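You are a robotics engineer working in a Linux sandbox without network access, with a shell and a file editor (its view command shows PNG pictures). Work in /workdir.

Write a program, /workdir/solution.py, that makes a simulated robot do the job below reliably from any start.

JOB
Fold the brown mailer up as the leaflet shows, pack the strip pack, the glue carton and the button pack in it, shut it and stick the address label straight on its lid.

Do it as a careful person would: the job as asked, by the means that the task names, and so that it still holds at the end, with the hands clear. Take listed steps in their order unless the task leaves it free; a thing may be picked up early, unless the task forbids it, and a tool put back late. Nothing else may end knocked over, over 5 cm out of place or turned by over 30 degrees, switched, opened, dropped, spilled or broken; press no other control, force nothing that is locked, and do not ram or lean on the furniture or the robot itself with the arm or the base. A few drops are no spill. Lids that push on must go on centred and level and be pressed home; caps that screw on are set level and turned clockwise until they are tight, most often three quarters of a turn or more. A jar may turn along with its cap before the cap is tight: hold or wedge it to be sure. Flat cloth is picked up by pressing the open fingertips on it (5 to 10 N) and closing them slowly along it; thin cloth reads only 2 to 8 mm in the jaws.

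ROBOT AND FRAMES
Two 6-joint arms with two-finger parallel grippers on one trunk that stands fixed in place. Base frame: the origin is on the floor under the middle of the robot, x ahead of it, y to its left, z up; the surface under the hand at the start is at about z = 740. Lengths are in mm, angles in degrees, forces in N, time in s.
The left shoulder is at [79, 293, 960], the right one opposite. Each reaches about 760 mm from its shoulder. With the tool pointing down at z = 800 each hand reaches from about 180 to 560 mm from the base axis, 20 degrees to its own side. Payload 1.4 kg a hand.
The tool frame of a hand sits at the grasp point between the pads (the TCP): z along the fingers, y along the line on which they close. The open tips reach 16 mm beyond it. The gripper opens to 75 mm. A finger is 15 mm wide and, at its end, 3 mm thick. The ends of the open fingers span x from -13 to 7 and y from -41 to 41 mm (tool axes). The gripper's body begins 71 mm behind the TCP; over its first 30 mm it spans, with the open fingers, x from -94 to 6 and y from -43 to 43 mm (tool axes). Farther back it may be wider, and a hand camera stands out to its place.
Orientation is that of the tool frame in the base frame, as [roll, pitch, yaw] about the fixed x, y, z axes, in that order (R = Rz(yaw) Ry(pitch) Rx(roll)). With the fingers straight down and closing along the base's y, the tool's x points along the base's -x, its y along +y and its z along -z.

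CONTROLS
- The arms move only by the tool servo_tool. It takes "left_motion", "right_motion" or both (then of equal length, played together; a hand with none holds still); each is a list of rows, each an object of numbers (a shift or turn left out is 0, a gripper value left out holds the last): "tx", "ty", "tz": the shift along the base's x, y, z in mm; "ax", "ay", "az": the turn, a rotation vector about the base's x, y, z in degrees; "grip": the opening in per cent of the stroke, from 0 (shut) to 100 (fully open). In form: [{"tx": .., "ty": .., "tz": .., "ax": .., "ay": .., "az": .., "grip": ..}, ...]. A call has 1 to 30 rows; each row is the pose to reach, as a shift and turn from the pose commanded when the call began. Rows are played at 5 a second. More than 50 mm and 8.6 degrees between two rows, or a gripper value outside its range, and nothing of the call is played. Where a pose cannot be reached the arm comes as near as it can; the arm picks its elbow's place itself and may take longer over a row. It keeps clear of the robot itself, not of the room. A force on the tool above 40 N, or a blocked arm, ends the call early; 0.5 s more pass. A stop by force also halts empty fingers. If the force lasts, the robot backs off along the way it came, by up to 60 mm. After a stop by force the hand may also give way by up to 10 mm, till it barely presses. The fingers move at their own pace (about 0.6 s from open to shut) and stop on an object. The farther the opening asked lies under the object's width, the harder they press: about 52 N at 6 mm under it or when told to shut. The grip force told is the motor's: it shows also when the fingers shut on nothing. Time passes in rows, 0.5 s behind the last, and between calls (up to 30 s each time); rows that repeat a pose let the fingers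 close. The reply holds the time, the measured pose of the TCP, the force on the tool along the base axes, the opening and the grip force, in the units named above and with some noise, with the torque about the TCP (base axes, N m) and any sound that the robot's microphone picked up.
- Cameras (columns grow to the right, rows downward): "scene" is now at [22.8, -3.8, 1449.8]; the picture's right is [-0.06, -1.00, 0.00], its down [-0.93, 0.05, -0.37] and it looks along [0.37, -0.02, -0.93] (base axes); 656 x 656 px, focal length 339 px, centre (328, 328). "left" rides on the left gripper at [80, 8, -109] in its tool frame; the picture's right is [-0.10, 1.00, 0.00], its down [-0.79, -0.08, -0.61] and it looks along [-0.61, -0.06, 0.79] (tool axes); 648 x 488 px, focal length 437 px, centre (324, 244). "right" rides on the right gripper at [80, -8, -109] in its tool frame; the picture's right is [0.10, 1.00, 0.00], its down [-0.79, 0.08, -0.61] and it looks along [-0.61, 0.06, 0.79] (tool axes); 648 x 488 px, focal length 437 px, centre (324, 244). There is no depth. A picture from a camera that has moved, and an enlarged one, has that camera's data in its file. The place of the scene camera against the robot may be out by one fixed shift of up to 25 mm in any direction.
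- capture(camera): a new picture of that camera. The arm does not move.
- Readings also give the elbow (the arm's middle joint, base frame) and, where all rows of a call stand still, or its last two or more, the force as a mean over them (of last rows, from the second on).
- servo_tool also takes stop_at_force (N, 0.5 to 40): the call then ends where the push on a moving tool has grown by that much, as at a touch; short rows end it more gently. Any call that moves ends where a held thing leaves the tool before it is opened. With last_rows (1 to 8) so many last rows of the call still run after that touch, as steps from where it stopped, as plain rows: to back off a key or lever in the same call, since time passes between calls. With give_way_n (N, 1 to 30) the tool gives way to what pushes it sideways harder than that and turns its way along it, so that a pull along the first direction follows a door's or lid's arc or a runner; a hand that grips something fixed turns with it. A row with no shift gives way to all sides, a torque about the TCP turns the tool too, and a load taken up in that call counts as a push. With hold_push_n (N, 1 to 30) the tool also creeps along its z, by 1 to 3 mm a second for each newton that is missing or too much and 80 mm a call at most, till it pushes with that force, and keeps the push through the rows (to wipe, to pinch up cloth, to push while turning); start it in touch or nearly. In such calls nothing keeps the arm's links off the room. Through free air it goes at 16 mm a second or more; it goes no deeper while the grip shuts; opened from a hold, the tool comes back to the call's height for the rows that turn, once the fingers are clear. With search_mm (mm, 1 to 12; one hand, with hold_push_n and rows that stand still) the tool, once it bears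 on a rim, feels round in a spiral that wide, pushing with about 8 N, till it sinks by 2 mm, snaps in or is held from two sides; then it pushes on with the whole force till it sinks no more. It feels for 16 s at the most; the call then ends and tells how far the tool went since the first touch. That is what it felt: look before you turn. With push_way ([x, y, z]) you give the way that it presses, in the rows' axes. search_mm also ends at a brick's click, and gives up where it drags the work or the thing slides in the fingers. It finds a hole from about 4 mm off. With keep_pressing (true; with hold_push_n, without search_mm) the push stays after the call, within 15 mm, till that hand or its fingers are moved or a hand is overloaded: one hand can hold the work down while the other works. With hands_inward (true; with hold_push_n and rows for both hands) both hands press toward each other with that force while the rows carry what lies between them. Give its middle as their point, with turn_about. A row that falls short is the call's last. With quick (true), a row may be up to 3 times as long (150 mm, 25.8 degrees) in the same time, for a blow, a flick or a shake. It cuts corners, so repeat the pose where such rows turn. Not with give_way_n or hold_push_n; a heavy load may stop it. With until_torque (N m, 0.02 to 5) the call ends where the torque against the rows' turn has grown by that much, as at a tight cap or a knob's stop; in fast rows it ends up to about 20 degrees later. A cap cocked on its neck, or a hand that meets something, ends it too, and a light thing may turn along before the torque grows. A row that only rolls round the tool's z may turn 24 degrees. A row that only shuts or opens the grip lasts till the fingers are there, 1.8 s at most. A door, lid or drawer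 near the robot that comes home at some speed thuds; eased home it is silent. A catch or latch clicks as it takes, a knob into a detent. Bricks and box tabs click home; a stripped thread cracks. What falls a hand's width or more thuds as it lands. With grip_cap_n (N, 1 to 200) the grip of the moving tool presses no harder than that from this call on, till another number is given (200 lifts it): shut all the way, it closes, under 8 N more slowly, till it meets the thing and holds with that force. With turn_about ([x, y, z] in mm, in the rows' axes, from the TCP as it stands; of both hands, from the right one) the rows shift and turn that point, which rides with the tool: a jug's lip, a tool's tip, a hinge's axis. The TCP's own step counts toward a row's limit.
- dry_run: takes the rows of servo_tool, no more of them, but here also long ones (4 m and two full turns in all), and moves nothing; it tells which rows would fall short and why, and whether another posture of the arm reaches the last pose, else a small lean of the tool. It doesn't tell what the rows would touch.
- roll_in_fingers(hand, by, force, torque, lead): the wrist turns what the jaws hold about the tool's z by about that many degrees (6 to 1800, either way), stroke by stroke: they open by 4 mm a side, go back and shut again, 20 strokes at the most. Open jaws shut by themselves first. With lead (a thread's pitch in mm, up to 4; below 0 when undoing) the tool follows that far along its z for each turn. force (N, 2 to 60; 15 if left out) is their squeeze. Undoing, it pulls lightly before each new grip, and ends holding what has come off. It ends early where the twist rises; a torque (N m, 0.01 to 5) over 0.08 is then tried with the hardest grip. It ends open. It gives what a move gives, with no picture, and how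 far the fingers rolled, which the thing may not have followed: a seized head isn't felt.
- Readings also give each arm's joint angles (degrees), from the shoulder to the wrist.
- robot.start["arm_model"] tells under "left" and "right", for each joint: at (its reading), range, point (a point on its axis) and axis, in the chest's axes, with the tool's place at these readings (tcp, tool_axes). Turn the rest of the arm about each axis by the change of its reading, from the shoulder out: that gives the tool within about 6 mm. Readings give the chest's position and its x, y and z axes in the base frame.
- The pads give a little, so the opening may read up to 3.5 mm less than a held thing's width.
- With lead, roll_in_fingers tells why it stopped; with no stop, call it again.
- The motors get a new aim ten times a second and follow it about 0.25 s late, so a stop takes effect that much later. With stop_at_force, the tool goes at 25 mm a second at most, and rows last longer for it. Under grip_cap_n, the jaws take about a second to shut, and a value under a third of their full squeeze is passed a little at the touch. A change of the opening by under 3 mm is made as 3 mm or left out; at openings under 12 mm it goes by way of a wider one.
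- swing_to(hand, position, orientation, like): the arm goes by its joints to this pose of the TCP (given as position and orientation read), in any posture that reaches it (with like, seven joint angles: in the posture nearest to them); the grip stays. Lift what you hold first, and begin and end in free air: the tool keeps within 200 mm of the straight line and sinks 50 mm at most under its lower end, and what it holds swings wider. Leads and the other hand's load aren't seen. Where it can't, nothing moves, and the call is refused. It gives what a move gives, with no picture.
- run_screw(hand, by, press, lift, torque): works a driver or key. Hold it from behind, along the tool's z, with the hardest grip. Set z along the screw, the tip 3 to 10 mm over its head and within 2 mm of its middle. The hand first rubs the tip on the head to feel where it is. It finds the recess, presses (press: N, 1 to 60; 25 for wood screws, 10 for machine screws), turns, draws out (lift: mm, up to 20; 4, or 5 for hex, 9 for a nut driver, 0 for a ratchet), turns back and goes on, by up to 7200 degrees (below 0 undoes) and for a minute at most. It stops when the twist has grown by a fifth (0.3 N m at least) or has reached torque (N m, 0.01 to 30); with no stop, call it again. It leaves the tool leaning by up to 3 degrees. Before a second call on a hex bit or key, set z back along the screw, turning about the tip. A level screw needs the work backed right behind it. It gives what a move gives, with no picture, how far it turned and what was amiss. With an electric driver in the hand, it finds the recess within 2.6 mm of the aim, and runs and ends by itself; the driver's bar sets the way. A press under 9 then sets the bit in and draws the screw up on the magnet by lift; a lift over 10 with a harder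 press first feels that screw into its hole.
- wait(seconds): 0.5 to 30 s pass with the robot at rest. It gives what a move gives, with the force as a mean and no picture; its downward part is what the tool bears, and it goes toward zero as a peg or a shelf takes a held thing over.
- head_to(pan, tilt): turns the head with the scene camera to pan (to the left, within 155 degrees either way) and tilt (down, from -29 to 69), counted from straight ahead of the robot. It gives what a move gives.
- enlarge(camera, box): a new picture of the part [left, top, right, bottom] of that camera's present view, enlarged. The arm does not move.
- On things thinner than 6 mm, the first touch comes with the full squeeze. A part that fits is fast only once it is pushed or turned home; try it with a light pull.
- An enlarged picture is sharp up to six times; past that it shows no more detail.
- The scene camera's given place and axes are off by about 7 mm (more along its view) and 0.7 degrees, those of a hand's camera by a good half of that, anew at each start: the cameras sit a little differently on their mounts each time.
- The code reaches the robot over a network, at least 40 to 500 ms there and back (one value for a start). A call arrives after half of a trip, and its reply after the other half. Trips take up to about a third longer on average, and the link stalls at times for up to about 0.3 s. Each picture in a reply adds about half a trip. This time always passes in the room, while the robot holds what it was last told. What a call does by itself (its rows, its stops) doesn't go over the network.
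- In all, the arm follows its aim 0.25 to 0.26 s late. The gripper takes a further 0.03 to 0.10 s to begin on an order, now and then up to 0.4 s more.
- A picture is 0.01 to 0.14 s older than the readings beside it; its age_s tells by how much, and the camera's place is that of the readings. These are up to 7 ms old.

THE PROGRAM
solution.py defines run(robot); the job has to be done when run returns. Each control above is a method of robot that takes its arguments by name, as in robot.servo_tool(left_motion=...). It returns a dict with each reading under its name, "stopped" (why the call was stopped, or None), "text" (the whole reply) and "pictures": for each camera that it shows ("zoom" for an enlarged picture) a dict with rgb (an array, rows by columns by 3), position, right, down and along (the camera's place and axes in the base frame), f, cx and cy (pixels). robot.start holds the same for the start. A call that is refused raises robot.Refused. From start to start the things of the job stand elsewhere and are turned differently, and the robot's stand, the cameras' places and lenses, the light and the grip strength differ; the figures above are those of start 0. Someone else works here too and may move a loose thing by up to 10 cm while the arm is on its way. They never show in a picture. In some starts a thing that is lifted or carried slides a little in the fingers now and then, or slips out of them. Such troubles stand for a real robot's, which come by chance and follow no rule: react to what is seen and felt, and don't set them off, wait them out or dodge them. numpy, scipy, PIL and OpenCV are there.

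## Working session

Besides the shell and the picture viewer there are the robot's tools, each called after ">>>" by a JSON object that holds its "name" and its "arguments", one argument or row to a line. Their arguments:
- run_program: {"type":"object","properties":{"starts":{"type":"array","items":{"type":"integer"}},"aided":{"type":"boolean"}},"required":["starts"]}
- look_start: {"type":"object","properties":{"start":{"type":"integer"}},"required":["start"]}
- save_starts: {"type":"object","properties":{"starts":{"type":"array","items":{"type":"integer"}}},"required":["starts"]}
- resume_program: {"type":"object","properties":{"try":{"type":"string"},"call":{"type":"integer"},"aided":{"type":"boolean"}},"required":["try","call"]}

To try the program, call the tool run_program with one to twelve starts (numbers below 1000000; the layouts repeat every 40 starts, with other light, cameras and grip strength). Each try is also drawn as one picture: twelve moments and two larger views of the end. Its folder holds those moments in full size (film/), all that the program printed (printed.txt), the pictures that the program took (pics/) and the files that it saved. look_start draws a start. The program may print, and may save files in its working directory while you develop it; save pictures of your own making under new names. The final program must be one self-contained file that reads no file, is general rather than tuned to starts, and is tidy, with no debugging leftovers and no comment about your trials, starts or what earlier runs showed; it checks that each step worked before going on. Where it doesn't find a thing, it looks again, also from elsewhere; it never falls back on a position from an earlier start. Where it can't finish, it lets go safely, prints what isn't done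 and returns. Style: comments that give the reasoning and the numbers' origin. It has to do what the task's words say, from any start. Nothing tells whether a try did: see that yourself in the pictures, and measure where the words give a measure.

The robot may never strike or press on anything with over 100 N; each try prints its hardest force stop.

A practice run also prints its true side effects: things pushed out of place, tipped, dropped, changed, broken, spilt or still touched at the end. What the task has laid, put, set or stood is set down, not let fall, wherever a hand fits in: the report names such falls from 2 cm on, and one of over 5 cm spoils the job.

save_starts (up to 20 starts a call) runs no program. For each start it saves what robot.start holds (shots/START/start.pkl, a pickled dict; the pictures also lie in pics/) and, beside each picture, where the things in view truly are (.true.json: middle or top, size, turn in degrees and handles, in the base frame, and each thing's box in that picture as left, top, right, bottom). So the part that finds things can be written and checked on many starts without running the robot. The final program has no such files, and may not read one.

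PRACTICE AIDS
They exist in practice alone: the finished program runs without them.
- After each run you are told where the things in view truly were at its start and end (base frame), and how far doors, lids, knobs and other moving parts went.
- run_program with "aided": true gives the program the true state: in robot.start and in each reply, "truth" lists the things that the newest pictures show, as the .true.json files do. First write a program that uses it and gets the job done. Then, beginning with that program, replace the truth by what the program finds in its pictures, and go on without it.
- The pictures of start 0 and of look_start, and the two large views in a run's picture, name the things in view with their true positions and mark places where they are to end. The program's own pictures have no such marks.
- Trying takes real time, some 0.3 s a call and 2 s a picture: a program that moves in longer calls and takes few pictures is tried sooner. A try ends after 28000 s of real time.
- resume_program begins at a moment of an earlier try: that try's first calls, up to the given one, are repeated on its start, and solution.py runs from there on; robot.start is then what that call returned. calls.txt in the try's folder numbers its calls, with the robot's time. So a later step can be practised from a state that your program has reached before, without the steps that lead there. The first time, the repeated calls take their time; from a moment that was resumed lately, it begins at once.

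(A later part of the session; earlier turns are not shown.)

```bash
cd /workdir && cat src/d_see.py
```

```text
# ---------------------------------------------------------------- pictures

def along_edges(outline, step):
    """Points along a convex outline and the outward normals there."""
    points, normals = [], []
    for a, b, normal in zip(outline, np.roll(outline, -1, 0), outward(outline)):
        count = int(norm(b - a) / step)
        points += [a + (b - a) * (k + 0.5) / count for k in range(count)]
        normals += [normal] * count
    return np.array(points), np.array(normals)


def cut_edges(name):
    """Points and normals along those edges of a panel that are no creases."""
    points, normals = along_edges(PANELS[name][3], 4)
    beyond = at_height(points + 2 * normals, 0)
    cut = np.all([slab_distance(np.eye(4), other, 0, beyond) > 0 for *_, other in PANELS.values()], 0)
    u, v = np.abs(points.T)
    cut &= (v > 13) | (name != 'front')                 # the thumb notch
    cut &= (v < 257) | (np.abs(u - 35.5) > 15)          # the tabs
    return at_height(points[cut], CARD), at_height(normals[cut], 0)


EDGES = {name: cut_edges(name) for name in PANELS}
RIM, RIM_NORMALS = (np.vstack(part) for part in zip(*EDGES.values()))


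class Picture:
    """What a camera saw, where that camera was, and which pixels the arms leave clear."""

    def __init__(self, shot):
        self.rgb = cv2.GaussianBlur(shot['rgb'].astype('f'), (0, 0), 0.7)
        self.brown = self.rgb @ np.float32([1.15, 0, -1])
        self.clear = np.ones_like(self.brown)
        self.focal, self.centre = shot['f'], np.array([shot['cx'], shot['cy']])
        axes = np.array([shot['right'], shot['down'], shot['along']]).T
        self.given = self.pose = frame(shot['position'], turn(turn_vector(axes)))

    def project(self, points, pose=None):
        local = carry(inv(self.pose if pose is None else pose), points)
        return local[..., :2] / np.maximum(local[..., 2:], 1) * self.focal + self.centre

    def hide(self, centres, radii):
        depths = carry(inv(self.pose), centres)[:, 2]
        for pixel, depth, radius in zip(self.project(centres), depths, radii):
            if depth > 1.5 * radius:
                # A ball looks larger toward the rim of a wide picture.
                slant = np.hypot(1, norm(pixel - self.centre) / self.focal)
                cv2.circle(self.clear, pixel.astype(int).tolist(),
                           int(min(slant, 2) * radius * self.focal / depth), 0, -1)

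    @staticmethod
    def read(image, pixels):
        """The image between its pixels; 0 outside it."""
        places = np.clip(np.atleast_3d(pixels.T).T - 0.5, -9, 9999).astype('f')
        values = cv2.remap(image, places, None, cv2.INTER_LINEAR)
        return values.reshape(*pixels.shape[:-1], *image.shape[2:])

    def from_above(self, image, z):
        """The image as a map over GRID, right for what lies at this height."""
        return self.read(image, self.project(at_height(GRID, z)))

    def behind(self, points):
        """The places on the table that these points hide."""
        rays = points - self.pose[:3, 3]
        return points + rays * (TABLE - points[..., 2:]) / rays[..., 2:]

    def steps(self, image, points, normals, reach):
        """Where the image falls most steeply across each edge point, within reach pixels:
        those pixels, the directions across the edge, and the steepness."""
        pixels = self.project(points)
        across = self.project(points + np.cross(normals, (0, 0, 1))) - pixels
        across = across[:, ::-1] * [1, -1] / (norm(across, axis=1)[:, None] + 1e-9)
        across *= np.sign(np.sum(across * (self.project(points + normals) - pixels), 1))[:, None]
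        offsets = np.arange(-reach - 1, reach + 1.1, 0.5)
        lines = pixels[:, None] + offsets[:, None] * across[:, None]
        values, clear = self.read(image, lines), self.read(self.clear, lines) > 0.99
        fall = (values[:, :-2] - values[:, 2:]) * (clear[:, :-2] & clear[:, 2:])
        before, here, after = fall[:, :-2], fall[:, 1:-1], fall[:, 2:]
        # Of two clear steps the nearer one is taken.
        worth = np.minimum(here, 0.6 * np.percentile(here.max(1), 90)) * (1 - 0.3 * np.abs(offsets[2:-2]) / reach)
        pick = np.arange(len(points)), np.argmax(worth * (here >= np.maximum(before, after)), 1)
        fine = (after - before)[pick] / np.maximum(2 * (2 * here - before - after)[pick], 1e-3)
        return (pixels + (offsets[2:-2][pick[1]] + np.clip(fine, -1, 1) / 2)[:, None] * across, across,
                here[pick] * clear[:, len(offsets) // 2])


def match(score, outlines, yaws, near=None, reach=np.inf, ring=16):
    """The pose on the table at which the outlines cover most of a map's score and have least of
    it round them, and the mean score by which they do."""
    half = int((max(norm(outline, axis=1).max() for outline in outlines) + ring) / CELL) + 2
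    allowed = near is None or norm(GRID - near[:2, 3], axis=2) < reach
    best = (-np.inf, None)
    for yaw in yaws:
        stamp = np.zeros((2 * half + 1,) * 2, 'f')
        for outline in outlines:
            corners = outline @ turn((0, 0, yaw))[:2, :2].T / CELL + half
            cv2.fillConvexPoly(stamp, np.round(8 * corners[:, ::-1]).astype('i4'), 1, shift=3)
        stamp = 2 * stamp - cv2.dilate(stamp, np.ones((2 * int(ring / CELL) + 1,) * 2))
        fit = cv2.filter2D(score.astype('f'), -1, stamp, borderType=cv2.BORDER_CONSTANT)
        fit = np.where(allowed, fit / np.abs(stamp).sum(), -1)
        if fit.max() > best[0]:
            best = (fit.max(), flat(*GRID[np.unravel_index(fit.argmax(), fit.shape)], yaw))
    return best[::-1]


def find_blank(picture, near=None):
    """The flat blank's pose to some millimetres, as this picture has it."""
    brown, clear = (picture.from_above(image, TABLE + CARD) for image in (picture.brown, picture.clear))
    card = np.percentile(picture.brown, 98)
    score = np.clip(4 * brown / card - 2, -1, 1) * clear
    outlines = [outline for *_, outline in PANELS.values()]
    if near is None:
        near = match(score, outlines, range(0, 360, 6))[0]
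    return match(score, outlines, yaw_of(near) + np.arange(-10, 11, 2), near, 80)[0]


def align(picture, box):
    """Move the picture's camera until the flat blank's edges lie where it shows them. Returns the
    weights of that pose's six errors, or None if the edges do not fit."""
    start = picture.pose = box @ inv(find_blank(picture, box)) @ picture.pose
    points, normals, change = carry(box, RIM), RIM_NORMALS @ box[:3, :3].T, np.zeros(6)
    for reach in (30, 20, 12, 6, 4, 3):
        pixels, across, steep = picture.steps(picture.brown, points, normals, reach)
        seen = steep > 0.25 * np.percentile(steep, 95)
        if seen.sum() < 60:
            return None

        def misses(change):
            off = picture.project(points[seen], nudged(start, change)) - pixels[seen]
            return np.r_[np.sum(off * across[seen], 1), change * np.repeat([0.01, 0.03], 3) * reach]

        fit = least_squares(misses, change, loss='cauchy', f_scale=reach / 5)
        change, picture.pose = fit.x, nudged(start, fit.x)
    if np.sum(np.abs(fit.fun) < 1) < 0.7 * picture.read(picture.clear, picture.project(points)).sum():
        return None
    # However sharp the picture, the arm's model holds only to 0.5 mm and 0.1 degrees.
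    spread = inv(fit.jac.T @ fit.jac) + np.diag(np.repeat([0.3, 0.01], 3))
    return np.linalg.cholesky(inv(spread)).T


def footprint(pose, outline):
    return slab_distance(pose, outline, 0, at_height(GRID, pose[2, 3])) < CELL / 2


# ---------------------------------------------------------------- looking round, calibration

BOARD, BOARD_TOP = rectangle(150, 230), TABLE + 9
LABEL, FEEDER, FEEDER_TOP = rectangle(100, 62), rectangle(120, 118), TABLE + 75
# Expected sizes of an arm's errors: joint offsets, sag, the foot's and the camera's shift and turn.
ERROR_SIZES = np.array([[3] * 6, [0.5] * 6, [12, 12, 12, 1, 1, 1], [3, 3, 3, 0.5, 0.5, 0.5]])


class Eyes(Rig):

    def picture(self, side=None, around=None):
        """A hand camera's picture, or the scene camera's, enlarged round the given points."""
        if side:
            arm = self.arms[side]
            picture = Picture(self.robot.capture(camera=arm.name)['pictures'][arm.name])
            picture.pose = arm.camera(arm.joints(self.reading), picture.given)
        elif around is None:
            picture = self.overview = Picture(self.robot.capture(camera='scene')['pictures']['scene'])
            picture.pose = picture.given @ self.scene_error
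        else:
            pixels, size = self.overview.project(around), self.overview.brown.shape[::-1]
            low, high = np.clip([pixels.min(0), pixels.max(0)], 0, size).astype(int).tolist()
            picture = Picture(self.robot.enlarge(camera='scene', box=low + high)['pictures']['zoom'])
            picture.pose = picture.given @ self.scene_error
        plate = [(x, y, 895) for x, y in ((165, 420), (165, -420), (60, -420), (60, 420))]
        if not side:
            cv2.fillConvexPoly(picture.clear, picture.project(plate).astype('i4'), 0)
        for s, arm in self.arms.items():
            (centres,), radii = arm.balls(arm.joints(self.reading), self.reading[arm.name + '_finger_gap'])
            near = (radii < 15) | (s != side)
            picture.hide(centres[near], radii[near] * 1.15 + 3)
        return picture

    def step_aside(self, *sides):
        """Out of the scene camera's view of board and feeder."""
        for side in sides:
            self.travel(side, mirrored(side, tool((250, 580, TABLE + 200), (0, 0, -1), (-1, 0, 0))), 60)

    def survey(self):
        """Find the flat blank, and map what the hands and the mailer must keep clear of."""
        self.step_aside(LEFT, RIGHT)
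        for tilt in (62, 54, 68):
            self.robot.head_to(pan=0, tilt=tilt)
            self.box = find_blank(self.picture())
            picture = self.picture(around=carry(self.box, RIM * 1.12))
            self.box = find_blank(picture, self.box)
            weights = align(picture, self.box)
            if weights is not None and self.map_obstacles() > 0.65:
                return inv(self.box) @ picture.pose, weights, picture.given
        raise Failed('the mailer, the board or the label was not found')

    def map_obstacles(self):
        picture = self.overview
        clear = picture.from_above(picture.clear, TABLE) > 0.99
        colour = picture.from_above(picture.rgb, TABLE)
        mailer = np.any([footprint(self.box, outline) for *_, outline in PANELS.values()], 0)
        # The card serves as the measure of brightness and colour cast.
        self.card = np.median(colour[mailer & clear], 0)
        beside = clear & (distance_transform_edt(~mailer) > 2)
        # What stands upright is drawn out away from the camera, so the leaflet and the wall are
        # the pale patches that reach the map's far end, and their near rim is their foot.
        patches = label_patches(beside & (colour[..., 2] > 0.9 * self.card[2]))[0]
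        self.keep_clear('leaflet', binary_fill_holes(np.isin(patches, patches[-1]) & (patches > 0)), TABLE + 400)
        beside &= self.obstacles['leaflet'][0] > 8
        light = np.clip(6 * (picture.rgb / self.card).mean(2) - 2.7, -1, 1)
        self.board, board_fit = match(np.where(beside, picture.from_above(light, BOARD_TOP), -1),
                                      [BOARD], range(0, 180, 4))
        self.keep_clear('board', footprint(self.board, BOARD), BOARD_TOP + 17)
        white = cv2.morphologyEx((picture.rgb / self.card)[..., 2], cv2.MORPH_CLOSE, np.ones((5, 5)))
        white = picture.from_above(np.clip(3 * white - 3, -1, 1), FEEDER_TOP)
        beside = on_map(beside & (self.obstacles['board'][0] > 20), picture.behind(at_height(GRID, FEEDER_TOP)))
        self.label, label_fit = match(np.where(beside, white, -1), [LABEL], range(-90, 90, 4))
        # The label hangs over the feeder's near edge.
        self.keep_clear('feeder', footprint(self.label @ frame((33, 0, 0)), FEEDER), FEEDER_TOP)
        return min(board_fit, label_fit)

    def viewpoints(self, side, count):
        """Postures, as unlike each other as can be, from which the hand's camera sees the blank."""
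        arm, dice = self.arms[side], np.random.default_rng(0)
        picture = Picture(self.robot.start['pictures'][arm.name])
        mount = inv(arm.nominal(arm.joints(self.robot.start))[0][0]) @ picture.given
        rim, poses = carry(self.box, RIM), []
        while len(poses) < 600:
            sideways, forward, bearing, distance = dice.uniform((-10, -5, 0, 260), (55, 45, 360, 360))
            pose = mirrored(side, tool((0, 0, 0), lean(sideways, forward), (cos(bearing), sin(bearing), 0)))
            camera = pose @ mount
            # The fingers fill the lower half of the picture.
            pose = frame(rim[dice.integers(len(rim))] - carry(camera, (0, -distance / 4, distance))) @ pose
            inside = np.abs(picture.project(rim, pose @ mount) / picture.centre - (1, 0.5)) < (0.85, 0.4)
            if camera[2, 2] < -0.75 and inside.all(1).sum() > 120:
                poses.append(pose)
        postures, miss = arm.solve(poses)
        good = (miss < 1) & (np.min(list(self.room(side, postures, 75).values()), 0) > 50)
        postures = postures[good & np.all((postures > arm.limits[0] + 8) & (postures < arm.limits[1] - 8), 1)]
        chosen = [np.argmin(norm(postures - postures.mean(0), axis=1))]
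        while len(chosen) < count:
            apart = norm((postures[:, None] - postures[chosen]) / postures.std(0), axis=2)
            chosen.append(np.argmax(apart.min(1)))
        return postures[chosen]

    def calibrate(self, scene):
        """The hands stand up to 30 mm and 6 degrees from where they are read. Each camera's pose
        over the flat blank is measured in many postures, and the arms' errors are fitted to it."""
        box, views = self.box, {LEFT: [], RIGHT: []}
        for side, arm in self.arms.items():
            postures = list(self.viewpoints(side, 10))
            while postures:
                q = postures.pop(np.argmin(norm(postures - arm.aim, axis=1)))
                self.travel(side, arm.true(q)[0][0], 75)
                r0=self.arms[side].joints(self.reading); self.stay(side,rows=1); r1=self.arms[side].joints(self.reading)
                picture = self.picture(side); self.stay(side,rows=3); dev_view(self,side,picture); LOG[-1]['early']=(r0,r1)
                weights = align(picture, box)
                if weights is not None:
                    views[side].append((inv(box) @ picture.pose, weights, picture.given, arm.joints(self.reading)))
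            if len(views[side]) < 6:
                raise Failed(f'the {arm.name} camera did not find the flat mailer')
            self.step_aside(side)
        return self.fit_errors(box, scene, views)

    def fit_errors(self, box, scene, views):
        def off(place, camera, view):
            error = inv(place @ view[0]) @ camera
            return view[1] @ np.r_[error[:3, 3], turn_vector(error[:3, :3])]

        def misses(x):
            place = box @ flat(*x[:3], 0)
            wrong = inv(scene[2]) @ place @ scene[0]
            parts = [wrong[:3, 3] / 16, turn_vector(wrong[:3, :3]) / 0.7, x[3:]]
            for (side, arm), error in zip(self.arms.items(), x[3:].reshape(2, 4, 6) * ERROR_SIZES):
                *_, given, q = zip(*views[side])
                cameras = arm.camera(np.array(q), np.array(given), error)
                parts += [off(place, camera, view) for camera, view in zip(cameras, views[side])]
            return np.concatenate(parts)

        fit = least_squares(misses, np.zeros(51), loss='soft_l1', f_scale=2, ftol=1e-3)
        fit = least_squares(misses, fit.x, loss='cauchy', f_scale=3, ftol=1e-4)
        for arm, error in zip(self.arms.values(), fit.x[3:].reshape(2, 4, 6) * ERROR_SIZES):
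            arm.error = error
        self.box = box @ flat(*fit.x[:3], 0)
        self.scene_error = inv(scene[2]) @ self.box @ scene[0]
        return fit.fun[54:]
```

```bash
cd /workdir && cat src/e_fold.py
```

```text
# ---------------------------------------------------------------- folding

def pad(point, fingers, camera, gap, push):
    """Tool pose with the end of that finger at `point` whose inner face looks along `push`."""
    across = tool((0, 0, 0), fingers, camera)[:3, 1]
    return tool(point, fingers, camera, (2, -np.sign(across @ push) * gap / 2, TIP))


def ramp(x, *knots):
    """Piecewise linear in x through the (x, y) knots."""
    return np.interp(x, *zip(*knots))


class Folder(Eyes):

    def on_box(self, side, pose):
        return self.box @ mirrored(side, pose)

    def stroke(self, side, poses, gap=None, force=(0, 0, 0)):
        """Follow poses and forces that are written for the left hand in the mailer's frame."""
        force = np.array(force) * [1, side, 1] @ self.box[:3, :3].T
        self.follow(side, [self.on_box(side, pose) for pose in poses], gap, force)

    def push(self, side, poses, ways, load, most, gap=None, extra=(0, 0, 0), rows=4):
        """A stroke against a crease. The arm is so soft that a newton holds it back by up to 8 mm,
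        so the load along `ways` is learnt from the lag every few rows and made up for."""
        arm, ways = self.arms[side], np.array(ways, float)
        extra, gaps = np.broadcast_to(extra, ways.shape), np.broadcast_to(gap, len(ways))
        for part in np.array_split(np.arange(len(poses)), np.ceil(len(poses) / rows)):
            self.stroke(side, [poses[k] for k in part], gaps[part], load * ways[part] + extra[part])
            way = self.box[:3, :3] @ (ways[part[-1]] * [1, side, 1])
            lag = (carry(self.pose(side), (0, 0, TIP)) - carry(self.actual(side), (0, 0, TIP))) @ way
            load = np.clip(load + 0.8 * lag / arm.give(way), 0, most); tell(self,'load %.1f'%load,side)
        return load

    def slide(self, side, goal, step=5, gap=None, force=(0, 0, 0)):
        force = np.array(force) * [1, side, 1] @ self.box[:3, :3].T
        self.line(side, self.on_box(side, goal), step, gap, force)

    def reach(self, side, goal, gap):
        self.travel(side, self.on_box(side, goal), gap)

    def hold(self, side, u, v, fingers, camera=TO_ROBOT, force=20, gap=0, above=25):
        """Press the card on the table with the fingertips."""
        spot = tool((u, v, CARD), fingers, camera)
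        self.reach(side, raised(spot, above), gap)
        self.slide(side, spot, 8)
        self.stay(side, force=(0, 0, -force))

    def hold_floor(self, side):
        self.hold(side, -25, 40, lean(15, 16), TO_ROBOT, 20, above=70); tell(self,'hold',side)

    def let_go(self, side, height=70):
        self.stay(side, rows=1)
        self.line(side, raised(self.pose(side), height), 14)

    def crease_back(self, s, tilt=8, held=35):
        """No finger gets under the flat lid. So the back wall is held down and the blank's front
        edge is rubbed up with a pad: the crease keeps some 15 degrees, and the lid stands off."""
        radius, gap = FLOOR_U + 139, 60

        def at(a, out=0, up=0):
            point = (FLOOR_U - radius * cos(a) - out, 55, radius * sin(a) + up)
            return pad(point, lean(0.5 * a, tilt - 0.6 * a), OUTWARD, gap, (1, 0, 0))

        self.hold(-s, 108, held, lean(30, 10), (-0.3, 1, 0), 25); tell(self,'hold',-s)
        self.reach(s, at(0, 10, 25), gap)
        self.slide(s, at(0, 8), 6)
        self.stay(s, force=(0, 0, -2), rows=1)
        self.stroke(s, [at(0, 0, -1)] * 3, force=[(push, 0, -2) for push in (3, 6, 9)]); tell(self,'push',s)
        arc = span(0, 48, 1.2)[1:]
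        self.stroke(s, [at(a) for a in arc], force=[
            9 * np.array([cos(a), -0.2, -sin(a)]) + min(a / 8, 1.5) * np.array([sin(a), 0, cos(a)]) for a in arc]); tell(self,'up',s)
        arc = span(48, 20, 3)
        self.stroke(s, [at(a) for a in arc], force=[(3 * cos(a), 0, -3 * sin(a)) for a in arc])
        self.slide(s, at(20, 15), 8); tell(self,'off')
        self.slide(s, raised(at(20, 15), 30), 10)
        self.let_go(-s)
        self.angles['back'] = 15

    def fork(self, back, twist, front=0, drop=0, gap=60):
        """The open hand with one finger under the wing; it rolls with the lid."""
        slope = ramp(back + front, (13, 25), (50, 15), (90, 5), (120, 0), (140, -15))
        t = ramp(back + front, (20, twist[0]), (90, twist[1]))
        fingers = (sin(t) * cos(slope), -cos(t) * cos(slope), -sin(slope))
        return (crease('front', -front) @ crease('back', back) @ crease('lid', self.angles.get('lid', 0))
                @ pad((205, 112, -drop), fingers, TO_ROBOT, gap, (0, 0, 1)))

    def fork_way(self, twist):
        """Poses beside the wing, level with the gap under it, and in that gap."""
        back = self.angles['back']
        under = self.fork(back, twist, drop=min(138 * sin(back) - 4, 25))
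        beside = frame(-70 * under[:3, 2] * (1, 1, 0)) @ under
        return raised(beside, 40), beside, under

    def fork_in(self, s, twist):
        above, beside, under = self.fork_way(twist)
        self.reach(s, above, 60)
        self.slide(s, beside, 10)
        self.slide(s, under, 8); tell(self,'under',s)

    def crease_front(self, s, twist, held=0):
        """The same for the front wall: it is held down while the blank is lifted by a wing."""
        back = self.angles['back']
        self.hold(-s, -84, held, lean(10, 8), (-0.3, 1, 0), 27, above=60); tell(self,'hold',-s)
        self.fork_in(s, twist)
        arc = span(0, 52, 2.5)
        # The back crease gives by some 12 degrees under the load.
        self.stroke(s, [self.fork(back + min(a, 12), twist, a) for a in arc], force=[(-sin(a), 0, cos(a)) for a in arc]); tell(self,'tip',s)
        self.stroke(s, [self.fork(back + max(a - 30, 0) / 2, twist, a, max(0, 20 - a)) for a in span(52, 10, 3)]); tell(self,'down',s)
        self.let_go(-s); tell(self,'free',s)
        for pose in self.fork_way(twist)[::-1]:
            self.slide(s, pose, 10)
        self.angles['front'] = 14

    def raise_lid(self, s, twist, held=0, forward=4):
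        """Card springs back by four tenths, so the back wall is laid right over. One hand lifts it
        while the floor is held down, then pinches the wing so that the other hand can come behind
        the lid and press it on."""
        def behind(a, out=0, drop=0):
            point = carry(crease('back', a), (160, 85 + out, -drop))
            return tool(point, lean(ramp(a, (100, 55), (150, 25)), forward), TO_ROBOT, (7, 0, TIP))

        self.hold(-s, -35, held, lean(10, 15), (-0.3, 1, 0), 27, above=60); tell(self,'hold',-s)
        self.fork_in(s, twist)
        arc = span(self.angles['back'], 98, 4)
        self.stroke(s, [self.fork(a, twist) for a in arc], force=[(-1.5 * sin(a), 0, 1.5 * cos(a)) for a in arc]); tell(self,'up',s)
        gaps = [48, 36, 24, 12, 0, 0]
        self.stroke(s, [self.fork(98, twist, gap=max(gap, CARD)) for gap in gaps], gaps); tell(self,'pinched %.1f'%self.gap(s),s)
        self.angles['back'] = 98
        self.let_go(-s)
        self.expect(self.gap(s) > 1, 'the wing is not between the fingers')
        self.reach(-s, behind(140, 110, 30), 0)
        self.stroke(s, [self.fork(a, twist, gap=CARD) for a in span(98, 140, 3)], force=(0, 0, -3)); tell(self,'up',s)
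        self.angles['back'] = 135
        self.slide(-s, behind(140, 0, 30), 12)
        self.slide(-s, behind(140), 6, force=(0, 0, -3)); tell(self,'taken',-s)
        self.stay(s, gap=30, rows=3)
        self.slide(s, backed(self.fork(140, twist, drop=13, gap=30), 75), 12); tell(self,'out',s)
        self.stroke(-s, [behind(a) for a in span(140, 176, 4)], force=(0, 0, -3))
        self.stay(-s, force=(0, 0, -8), rows=10); tell(self,'flat',-s)
        self.stroke(-s, [behind(a) for a in span(172, 78, 5)])
        self.angles['back'] = 85
        self.slide(-s, behind(78, 85), 15); tell(self,'out')

    def fold_front(self, s):
        self.hold(-s, 18, 57, lean(26, 10), (0.1, 1, 0), 24); tell(self,'hold',-s)

        def push(a, out=0):
            radius = 58
            point = carry(crease('front', a), (-FLOOR_U - radius, 55, 0))
            if a < 70:      # the wall's edge lies against the pad, 15 mm over its end
                point[::2] = -FLOOR_U - 73 * cos(a) - out, max(3, 73 * sin(a) - 14)
            return pad(point, lean(ramp(a, (30, 10), (110, 38)), ramp(a, (50, 8), (110, 20))), OUTWARD, 30, (1, 0, 0))
        self.reach(s, raised(push(12, 12), 30), 30)
        self.slide(s, push(12, 12), 6)
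        arc = span(12, 76, 4)
        load = self.push(s, [push(a) for a in arc], [(sin(max(a, 70)), 0, cos(max(a, 70))) for a in arc], 1.5, 7)
        self.look('front')
        arc = np.r_[span(80, 156, 4), [156] * 4]
        self.push(s, [push(a) for a in arc], [(sin(a + 8), 0, cos(a + 8)) for a in arc], load, 11)
        self.stroke(s, [push(a) for a in span(150, 72, 6)]); tell(self,'back',s)
        self.line(s, raised(self.pose(s), 40)); self.angles['front'] = 88
        self.let_go(-s); tell(self,'free')

    def fold_ear(self, s, wall):
        name, end = (wall + ' ear', LEFT), 1 if wall == 'back' else -1
        self.hold_floor(-s)
        standing = crease(wall, self.angles[wall])

        def way(e):
            return (standing @ crease(name, e))[:3, 2]

        def behind(e, out=0):
            point = carry(standing @ crease(name, e), (end * (FLOOR_U + 28), 150, -5 - out))
            if wall == 'back':
                fingers = lean(ramp(e, (0, 45), (90, 30), (150, 12)), ramp(e, (20, 10), (90, 24), (150, 38)))
                camera = (-1, -ramp(e, (0, 0.2), (70, 1.2), (140, 3)), 0)
            else:
                fingers = lean(ramp(e, (0, 5), (90, 18)), 12)
                camera = (-1, -ramp(e, (0, 2.6), (90, 2), (150, 1.2)), 0)
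            return tool(point, fingers, camera)

        first = self.angles.get((name[0], s), 0) - 4
        self.reach(s, backed(behind(first, 22 if wall == 'back' else 14), 60), 0); tell(self,'before',s)
        self.slide(s, behind(first, 22 if wall == 'back' else 14), 10); tell(self,'behind %d'%first,s)
        self.slide(s, behind(first), 10)
        arc = np.r_[span(first, 162, 8), [162] * 3]
        self.push(s, [behind(e) for e in arc], [way(e) for e in arc], 0.8, 3.5)
        self.stroke(s, [behind(e) for e in span(150, 66, 10)]); tell(self,'back',s)
        self.angles[name[0], s] = 85
        self.slide(s, backed(behind(66, 5), 70), 14); tell(self,'out',s)
        self.let_go(-s)

    def straighten(self, s, wall):
        """Folding the ears has drawn the wall outward: push it upright, where the ears stop it."""
        def behind(a, out=0):
            if wall == 'front':
                point = carry(crease(wall, a), (-FLOOR_U - 52, 75, -5 - out))
                return tool(point, lean(15, 12), (-0.7, -1, 0))
            point = carry(crease(wall, a), (FLOOR_U + 100, 115, -5 - out))
            return tool(point, lean(68, 14), (-1, 0, 0))

        first = self.angles[wall] - 5
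        self.hold_floor(-s)
        self.reach(s, backed(behind(first, 15), 60), 0); tell(self,'before',s)
        self.slide(s, behind(first, 15), 10)
        arc = np.r_[span(first, 100, 6), [100] * 2]
        self.push(s, [behind(a) for a in arc], [crease(wall, a)[:3, 2] for a in arc], 1, 3)
        self.slide(s, behind(75, 8), 8); tell(self,'back',s)
        self.slide(s, backed(behind(75, 12), 70), 14); tell(self,'out',s)
        self.angles[wall] = 85
        self.let_go(-s)

    def lift_chain(self, s, u=0):
        hinge, radius, gap = 183, 77.5, 40

        def at(a, out=0, up=0):
            point = (u, hinge + radius * cos(a) + out, radius * sin(a) + up + ramp(a, (0, 0), (20, 3), (45, -3), (70, -6)))
            return pad(point, lean(ramp(a, (0, 8), (40, -10)), ramp(a, (0, 8), (70, 20))), TO_ROBOT, gap, (0, -1, 0))

        self.reach(s, at(0, 10, 25), gap)
        self.slide(s, at(0, 8), 6)
        self.stay(s, force=(0, 0, -2), rows=1)
        self.stroke(s, [at(0, 0, -1)] * 3, force=[(0, -1.7 * k, -2) for k in (1, 2, 3)]); tell(self,'push',s)
        for part in np.array_split(span(0, 69, 3)[1:], 4):
            self.stroke(s, [at(a) for a in part],
                        force=[ramp(a, (12, 5), (28, 3.8), (69, 3.2)) * np.array([0, -cos(a), -sin(a)])
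                               + 2.2 * min(a / 30, 1) * np.array([0, -sin(a), cos(a)]) for a in part]); tell(self,'up %d'%part[-1],s)
        back = span(66, 24, 6)
        self.stroke(s, [at(a) for a in back], force=[(0, -1.5 * cos(a), -1.5 * sin(a)) for a in back])
        self.slide(s, at(24, 14), 8); tell(self,'off',s)
        self.angles['top', s] = 25

    def raise_side(self, s, u=0):
        def carrying(a, gap=60, out=0):
            point = (u, 181.3 + 79 * cos(a) + out, 79 * sin(a))
            depth = min(ramp(a, (25, 22), (85, 26)), point[2] - 3)
            pose = pad(point, lean(ramp(a, (30, 15), (85, 5)), ramp(a, (15, 10), (70, 20))), TO_ROBOT, gap, (0, -1, 0))
            return backed(pose, -depth)

        first = self.angles['top', s] + self.angles.get(('inner', s), 0)
        self.slide(s, carrying(first, 60, 14), 8, 60); tell(self,'beside',s)
        self.slide(s, carrying(first), 6)
        arc = span(first, 85, 4.5)
        self.push(s, [carrying(a) for a in arc], [(0, -sin(a), cos(a)) for a in arc], 1, 4,
                  extra=[ramp(a, (30, 2), (70, 0)) * np.array([0, -cos(a), -sin(a)]) for a in arc])
        gaps = [48, 36, 24, 12, 0, 0]
        self.stroke(s, [carrying(85, max(gap, CARD)) for gap in gaps], gaps, (0, -2, 0)); tell(self,'pinched %.1f'%self.gap(s),s)

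        def pinch(outer, top):
            return crease(('outer', LEFT), outer) @ crease(('top', LEFT), top - 85) @ carrying(85, CARD)

        for part in np.array_split(span(0, 94, 5)[1:], 3):
            self.stroke(s, [pinch(o, 85 - 0.84 * o) for o in part], force=[(0, -2.5 * sin(o), 2.5 * cos(o)) for o in part]); tell(self,'outer %d'%part[-1],s)
        self.stroke(s, [pinch(o, 85 - o) for o in span(80, 50, 6)]); tell(self,'eased',s)
        self.stay(s, gap=30, rows=3); tell(self,'open',s)
        self.slide(s, backed(pinch(50, 35), 45), 14); tell(self,'off',s)
        self.angles.update({('outer', s): 48, ('top', s): 40})

    def roll(self, s):
        def at(v, z, gap, forward, sideways=0):
            point = (ramp(forward, (22, -5), (44, 22)), v, z)
            return pad(point, lean(sideways, forward), TO_ROBOT, gap, (0, 1, 0))

        # v and z of the inner fingertip, gap, forward and sideways lean, force along v and z
        way = np.array([(195, 88, 30, 22, 20, 0, 0), (160, 92, 55, 22, 20, -1, 0),
                        (122, 100, 75, 22, 15, -2, -1), (90, 103, 75, 22, 5, -1.5, -2),
                        (62, 90, 75, 22, 0, -1.5, -3), (48, 66, 75, 22, 0, -1.5, -3),
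                        (50, 42, 72, 22, 0, -1, -3), (63, 25, 52, 22, 0, -1, -3),
                        (80, 14, 30, 22, 0, 0, -2), (101, 11, 9, 22, 0, 0, -2)])
        self.reach(s, raised(at(*way[0, :5]), 50), 30)
        self.slide(s, at(*way[0, :5]), 10); tell(self,'beside',s)
        rows = np.vstack([np.linspace(a, b, 5)[1:] for a, b in zip(way, way[1:])])
        for part in np.array_split(rows, 3):
            self.stroke(s, [at(*row[:5]) for row in part], np.where(part[:, 2] < 15, 0, part[:, 2]),
                        np.c_[0 * part[:, 0], part[:, 5:]]); tell(self,'v%d'%part[-1,0],s)
        heard = self.clicks
        self.squeeze(s, 200); tell(self,'gap %.1f'%self.gap(s),s)
        self.squeeze(s, 7)
        for force in (8, 14, 20):
            self.stay(s, force=(0, 0, -force), rows=3); tell(self,'f%d'%force,s)
        self.stay(s, rows=1)
        self.stay(s, gap=30, rows=2); tell(self,'open',s)
        self.slide(s, backed(at(90, 11, 30, 22), 100), 14); tell(self,'out',s)
        self.angles.update({('outer', s): 90, ('top', s): 81, ('inner', s): 99})

    def fold_side(self, s, u):
        if self.rolled(-s):
            self.take_wall(-s)
            self.stay(-s, force=(0, 0, -18))
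        else:
            self.hold_floor(-s)
        self.lift_chain(s, u)
        self.look(('top', s), ('inner', s))
        self.raise_side(s)
        self.look(('outer', s), ('top', s), ('inner', s))
        self.roll(s)
        if self.rolled(-s):
            self.leave_wall(-s)
        else:
            self.let_go(-s)

    def rolled(self, s):
        return self.angles.get(('inner', s), 0) > 85 and self.angles.get(('outer', s), 0) > 80

    def take_wall(self, s, forward=22, u=-5):
        grip = tool((u, 105, 45), lean(0, forward), TO_ROBOT)
        self.reach(s, raised(backed(grip, 20), 35), 34)
        self.slide(s, grip, 12)
        self.squeeze(s, 200); tell(self,'gripped %.1f'%self.gap(s),s)

    def leave_wall(self, s):
        self.stay(s, rows=1)
        self.stay(s, gap=34, rows=2)
        self.line(s, raised(backed(self.pose(s), 20), 35), 14)

    def lid_frame(self, angle=None):
        return crease('back', self.angles['back']) @ crease('lid', self.angles.get('lid', 0) if angle is None else angle)

    def fold_tuck(self, s, slant=55, camera=-1, first=15):
        def pinch(angle):
            grip = tool((300, 50, CARD / 2), (-sin(slant), -cos(slant), 0), (camera, 0, 0))
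            return self.lid_frame() @ crease('tuck', angle) @ grip

        # The wrist cannot point straight down so high up: the hand comes already tilted.
        start = frame(pinch(0)[:3, 3], pinch(first)[:3, :3])
        self.reach(s, backed(start, 60), 50)
        self.slide(s, start, 12)
        self.stroke(s, [blend(start, pinch(first), k / 5) for k in range(1, 6)], [40, 28, 16, 0, 0])
        self.squeeze(s, 200, 2); tell(self,'pinched %.1f'%self.gap(s),s)
        for part in np.array_split(span(first, 84, 5)[1:], 2):
            self.stroke(s, [pinch(t) for t in part], force=(2.5, 0, 0)); tell(self,'t%d'%part[-1],s)
        self.stroke(s, [pinch(t) for t in span(78, 42, 7)]); tell(self,'eased',s)
        self.angles['tuck'] = 42
        self.stay(s, gap=36, rows=2)
        self.slide(s, backed(pinch(42), 60), 14); tell(self,'off',s)

    def fold_wing(self, s, slant=18, camera=-1):
        lid = self.lid_frame()
        self.take_wall(-s, 35, -30)
        self.stay(-s, force=(0, 0, -18))

        def at(v, ahead, gap):
            return lid @ pad((203, v, CARD + ahead), (-sin(slant), -cos(slant), 0), (camera, 0, 0), gap, (0, 0, -1))

        def swung(e):
            return at(97.6 + 50 * cos(e) + 3 * sin(e), 50 * sin(e) - ramp(e, (0, 8), (90, 0)), gap(e))

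        def gap(e):
            return ramp(e, (20, 10), (85, 75), (120, 70), (135, 48))

        self.reach(s, backed(at(148, -22, 10), 55), 10)
        self.slide(s, at(148, -22, 10), 12); tell(self,'behind',s)
        arc = span(0, 135, 7)
        ways = [lid[:3, :3] @ (0, -sin(e), cos(e)) for e in arc]
        self.push(s, [swung(e) for e in arc], ways, 1.5, 5, [gap(e) for e in arc])
        gaps = [40, 31, 22, 14, 6]
        self.stroke(s, [at(v, g - 6, g) for v, g in zip((64, 62, 61, 60, 60), gaps)], gaps[:-1] + [0], (0, -1.5, 0))
        self.squeeze(s, 200); tell(self,'gap %.1f'%self.gap(s),s)
        self.stay(s, rows=10)
        self.stroke(s, [at(v, n, g) for v, n, g in ((62, 20, 34), (68, 42, 60), (82, 54, 72), (105, 54, 72))], [34, 60, 72, 72]); tell(self,'opened',s)
        self.angles['wing', s] = 95
        self.slide(s, backed(at(110, 54, 72), 40), 14); tell(self,'off',s)
        self.leave_wall(-s)

    def shut(self, s, v=25):
        def front_tip(lid, tuck, forward, gap):
            point = carry(self.lid_frame(lid) @ crease('tuck', tuck), (269.1 + 43, v, 0))
            return pad(point, lean(12, forward), OUTWARD, gap, (1, 0, 0))

        def rear_tip(lid, forward, gap):
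            return pad(carry(self.lid_frame(lid), (269.1 - 26, v, 0)), lean(12, forward), OUTWARD, gap, (-1, 0, 0))

        lid, tuck = self.angles.get('lid', 0), self.angles['tuck']
        # Lid's and flap's angles, the hand's lean, the gap, the push along u and z.
        way = np.array([(lid, tuck, 20, 68, 0, -1), (9, 65, 16, 68, 0.4, -2.8), (13, 88, 10, 64, 1.6, -4.5),
                        (17, 114, 5, 54, 1.6, -4.5), (22, 114, 5, 39, 1.2, -4), (42, 114, 25, 39, 0.8, -2.5),
                        (65, 114, 46, 39, 0.8, -2)])
        self.reach(s, raised(front_tip(*way[0, :4]), 35), way[0, 3])
        self.slide(s, front_tip(*way[0, :4]), 8)
        for a, b in zip(way, way[1:]):
            rows = np.linspace(a, b, 7)[1:]
            self.stroke(s, [front_tip(*row[:4]) for row in rows], rows[:, 3], np.insert(rows[:, 4:], 1, 0, 1)); tell(self,'lid %d %d'%tuple(b[:2]),s)
        rows = np.linspace((66, 46, 39), (70, 12, 66), 8)[1:]
        self.stroke(s, [rear_tip(*row) for row in rows], rows[:, 2], (0.5, 0, -3)); tell(self,'opened',s)
        self.stroke(s, [rear_tip(a, 12, 66) for a in span(73, 90, 3)], force=(0, 0, -4)); tell(self,'down',s)
        for f in (6,10): self.stay(s, force=(0, 0, -f), rows=4); tell(self,'pressed',s)
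        self.stay(s, rows=1)
        self.line(s, raised(self.pose(s), 50), 10); tell(self,'off',s)
```

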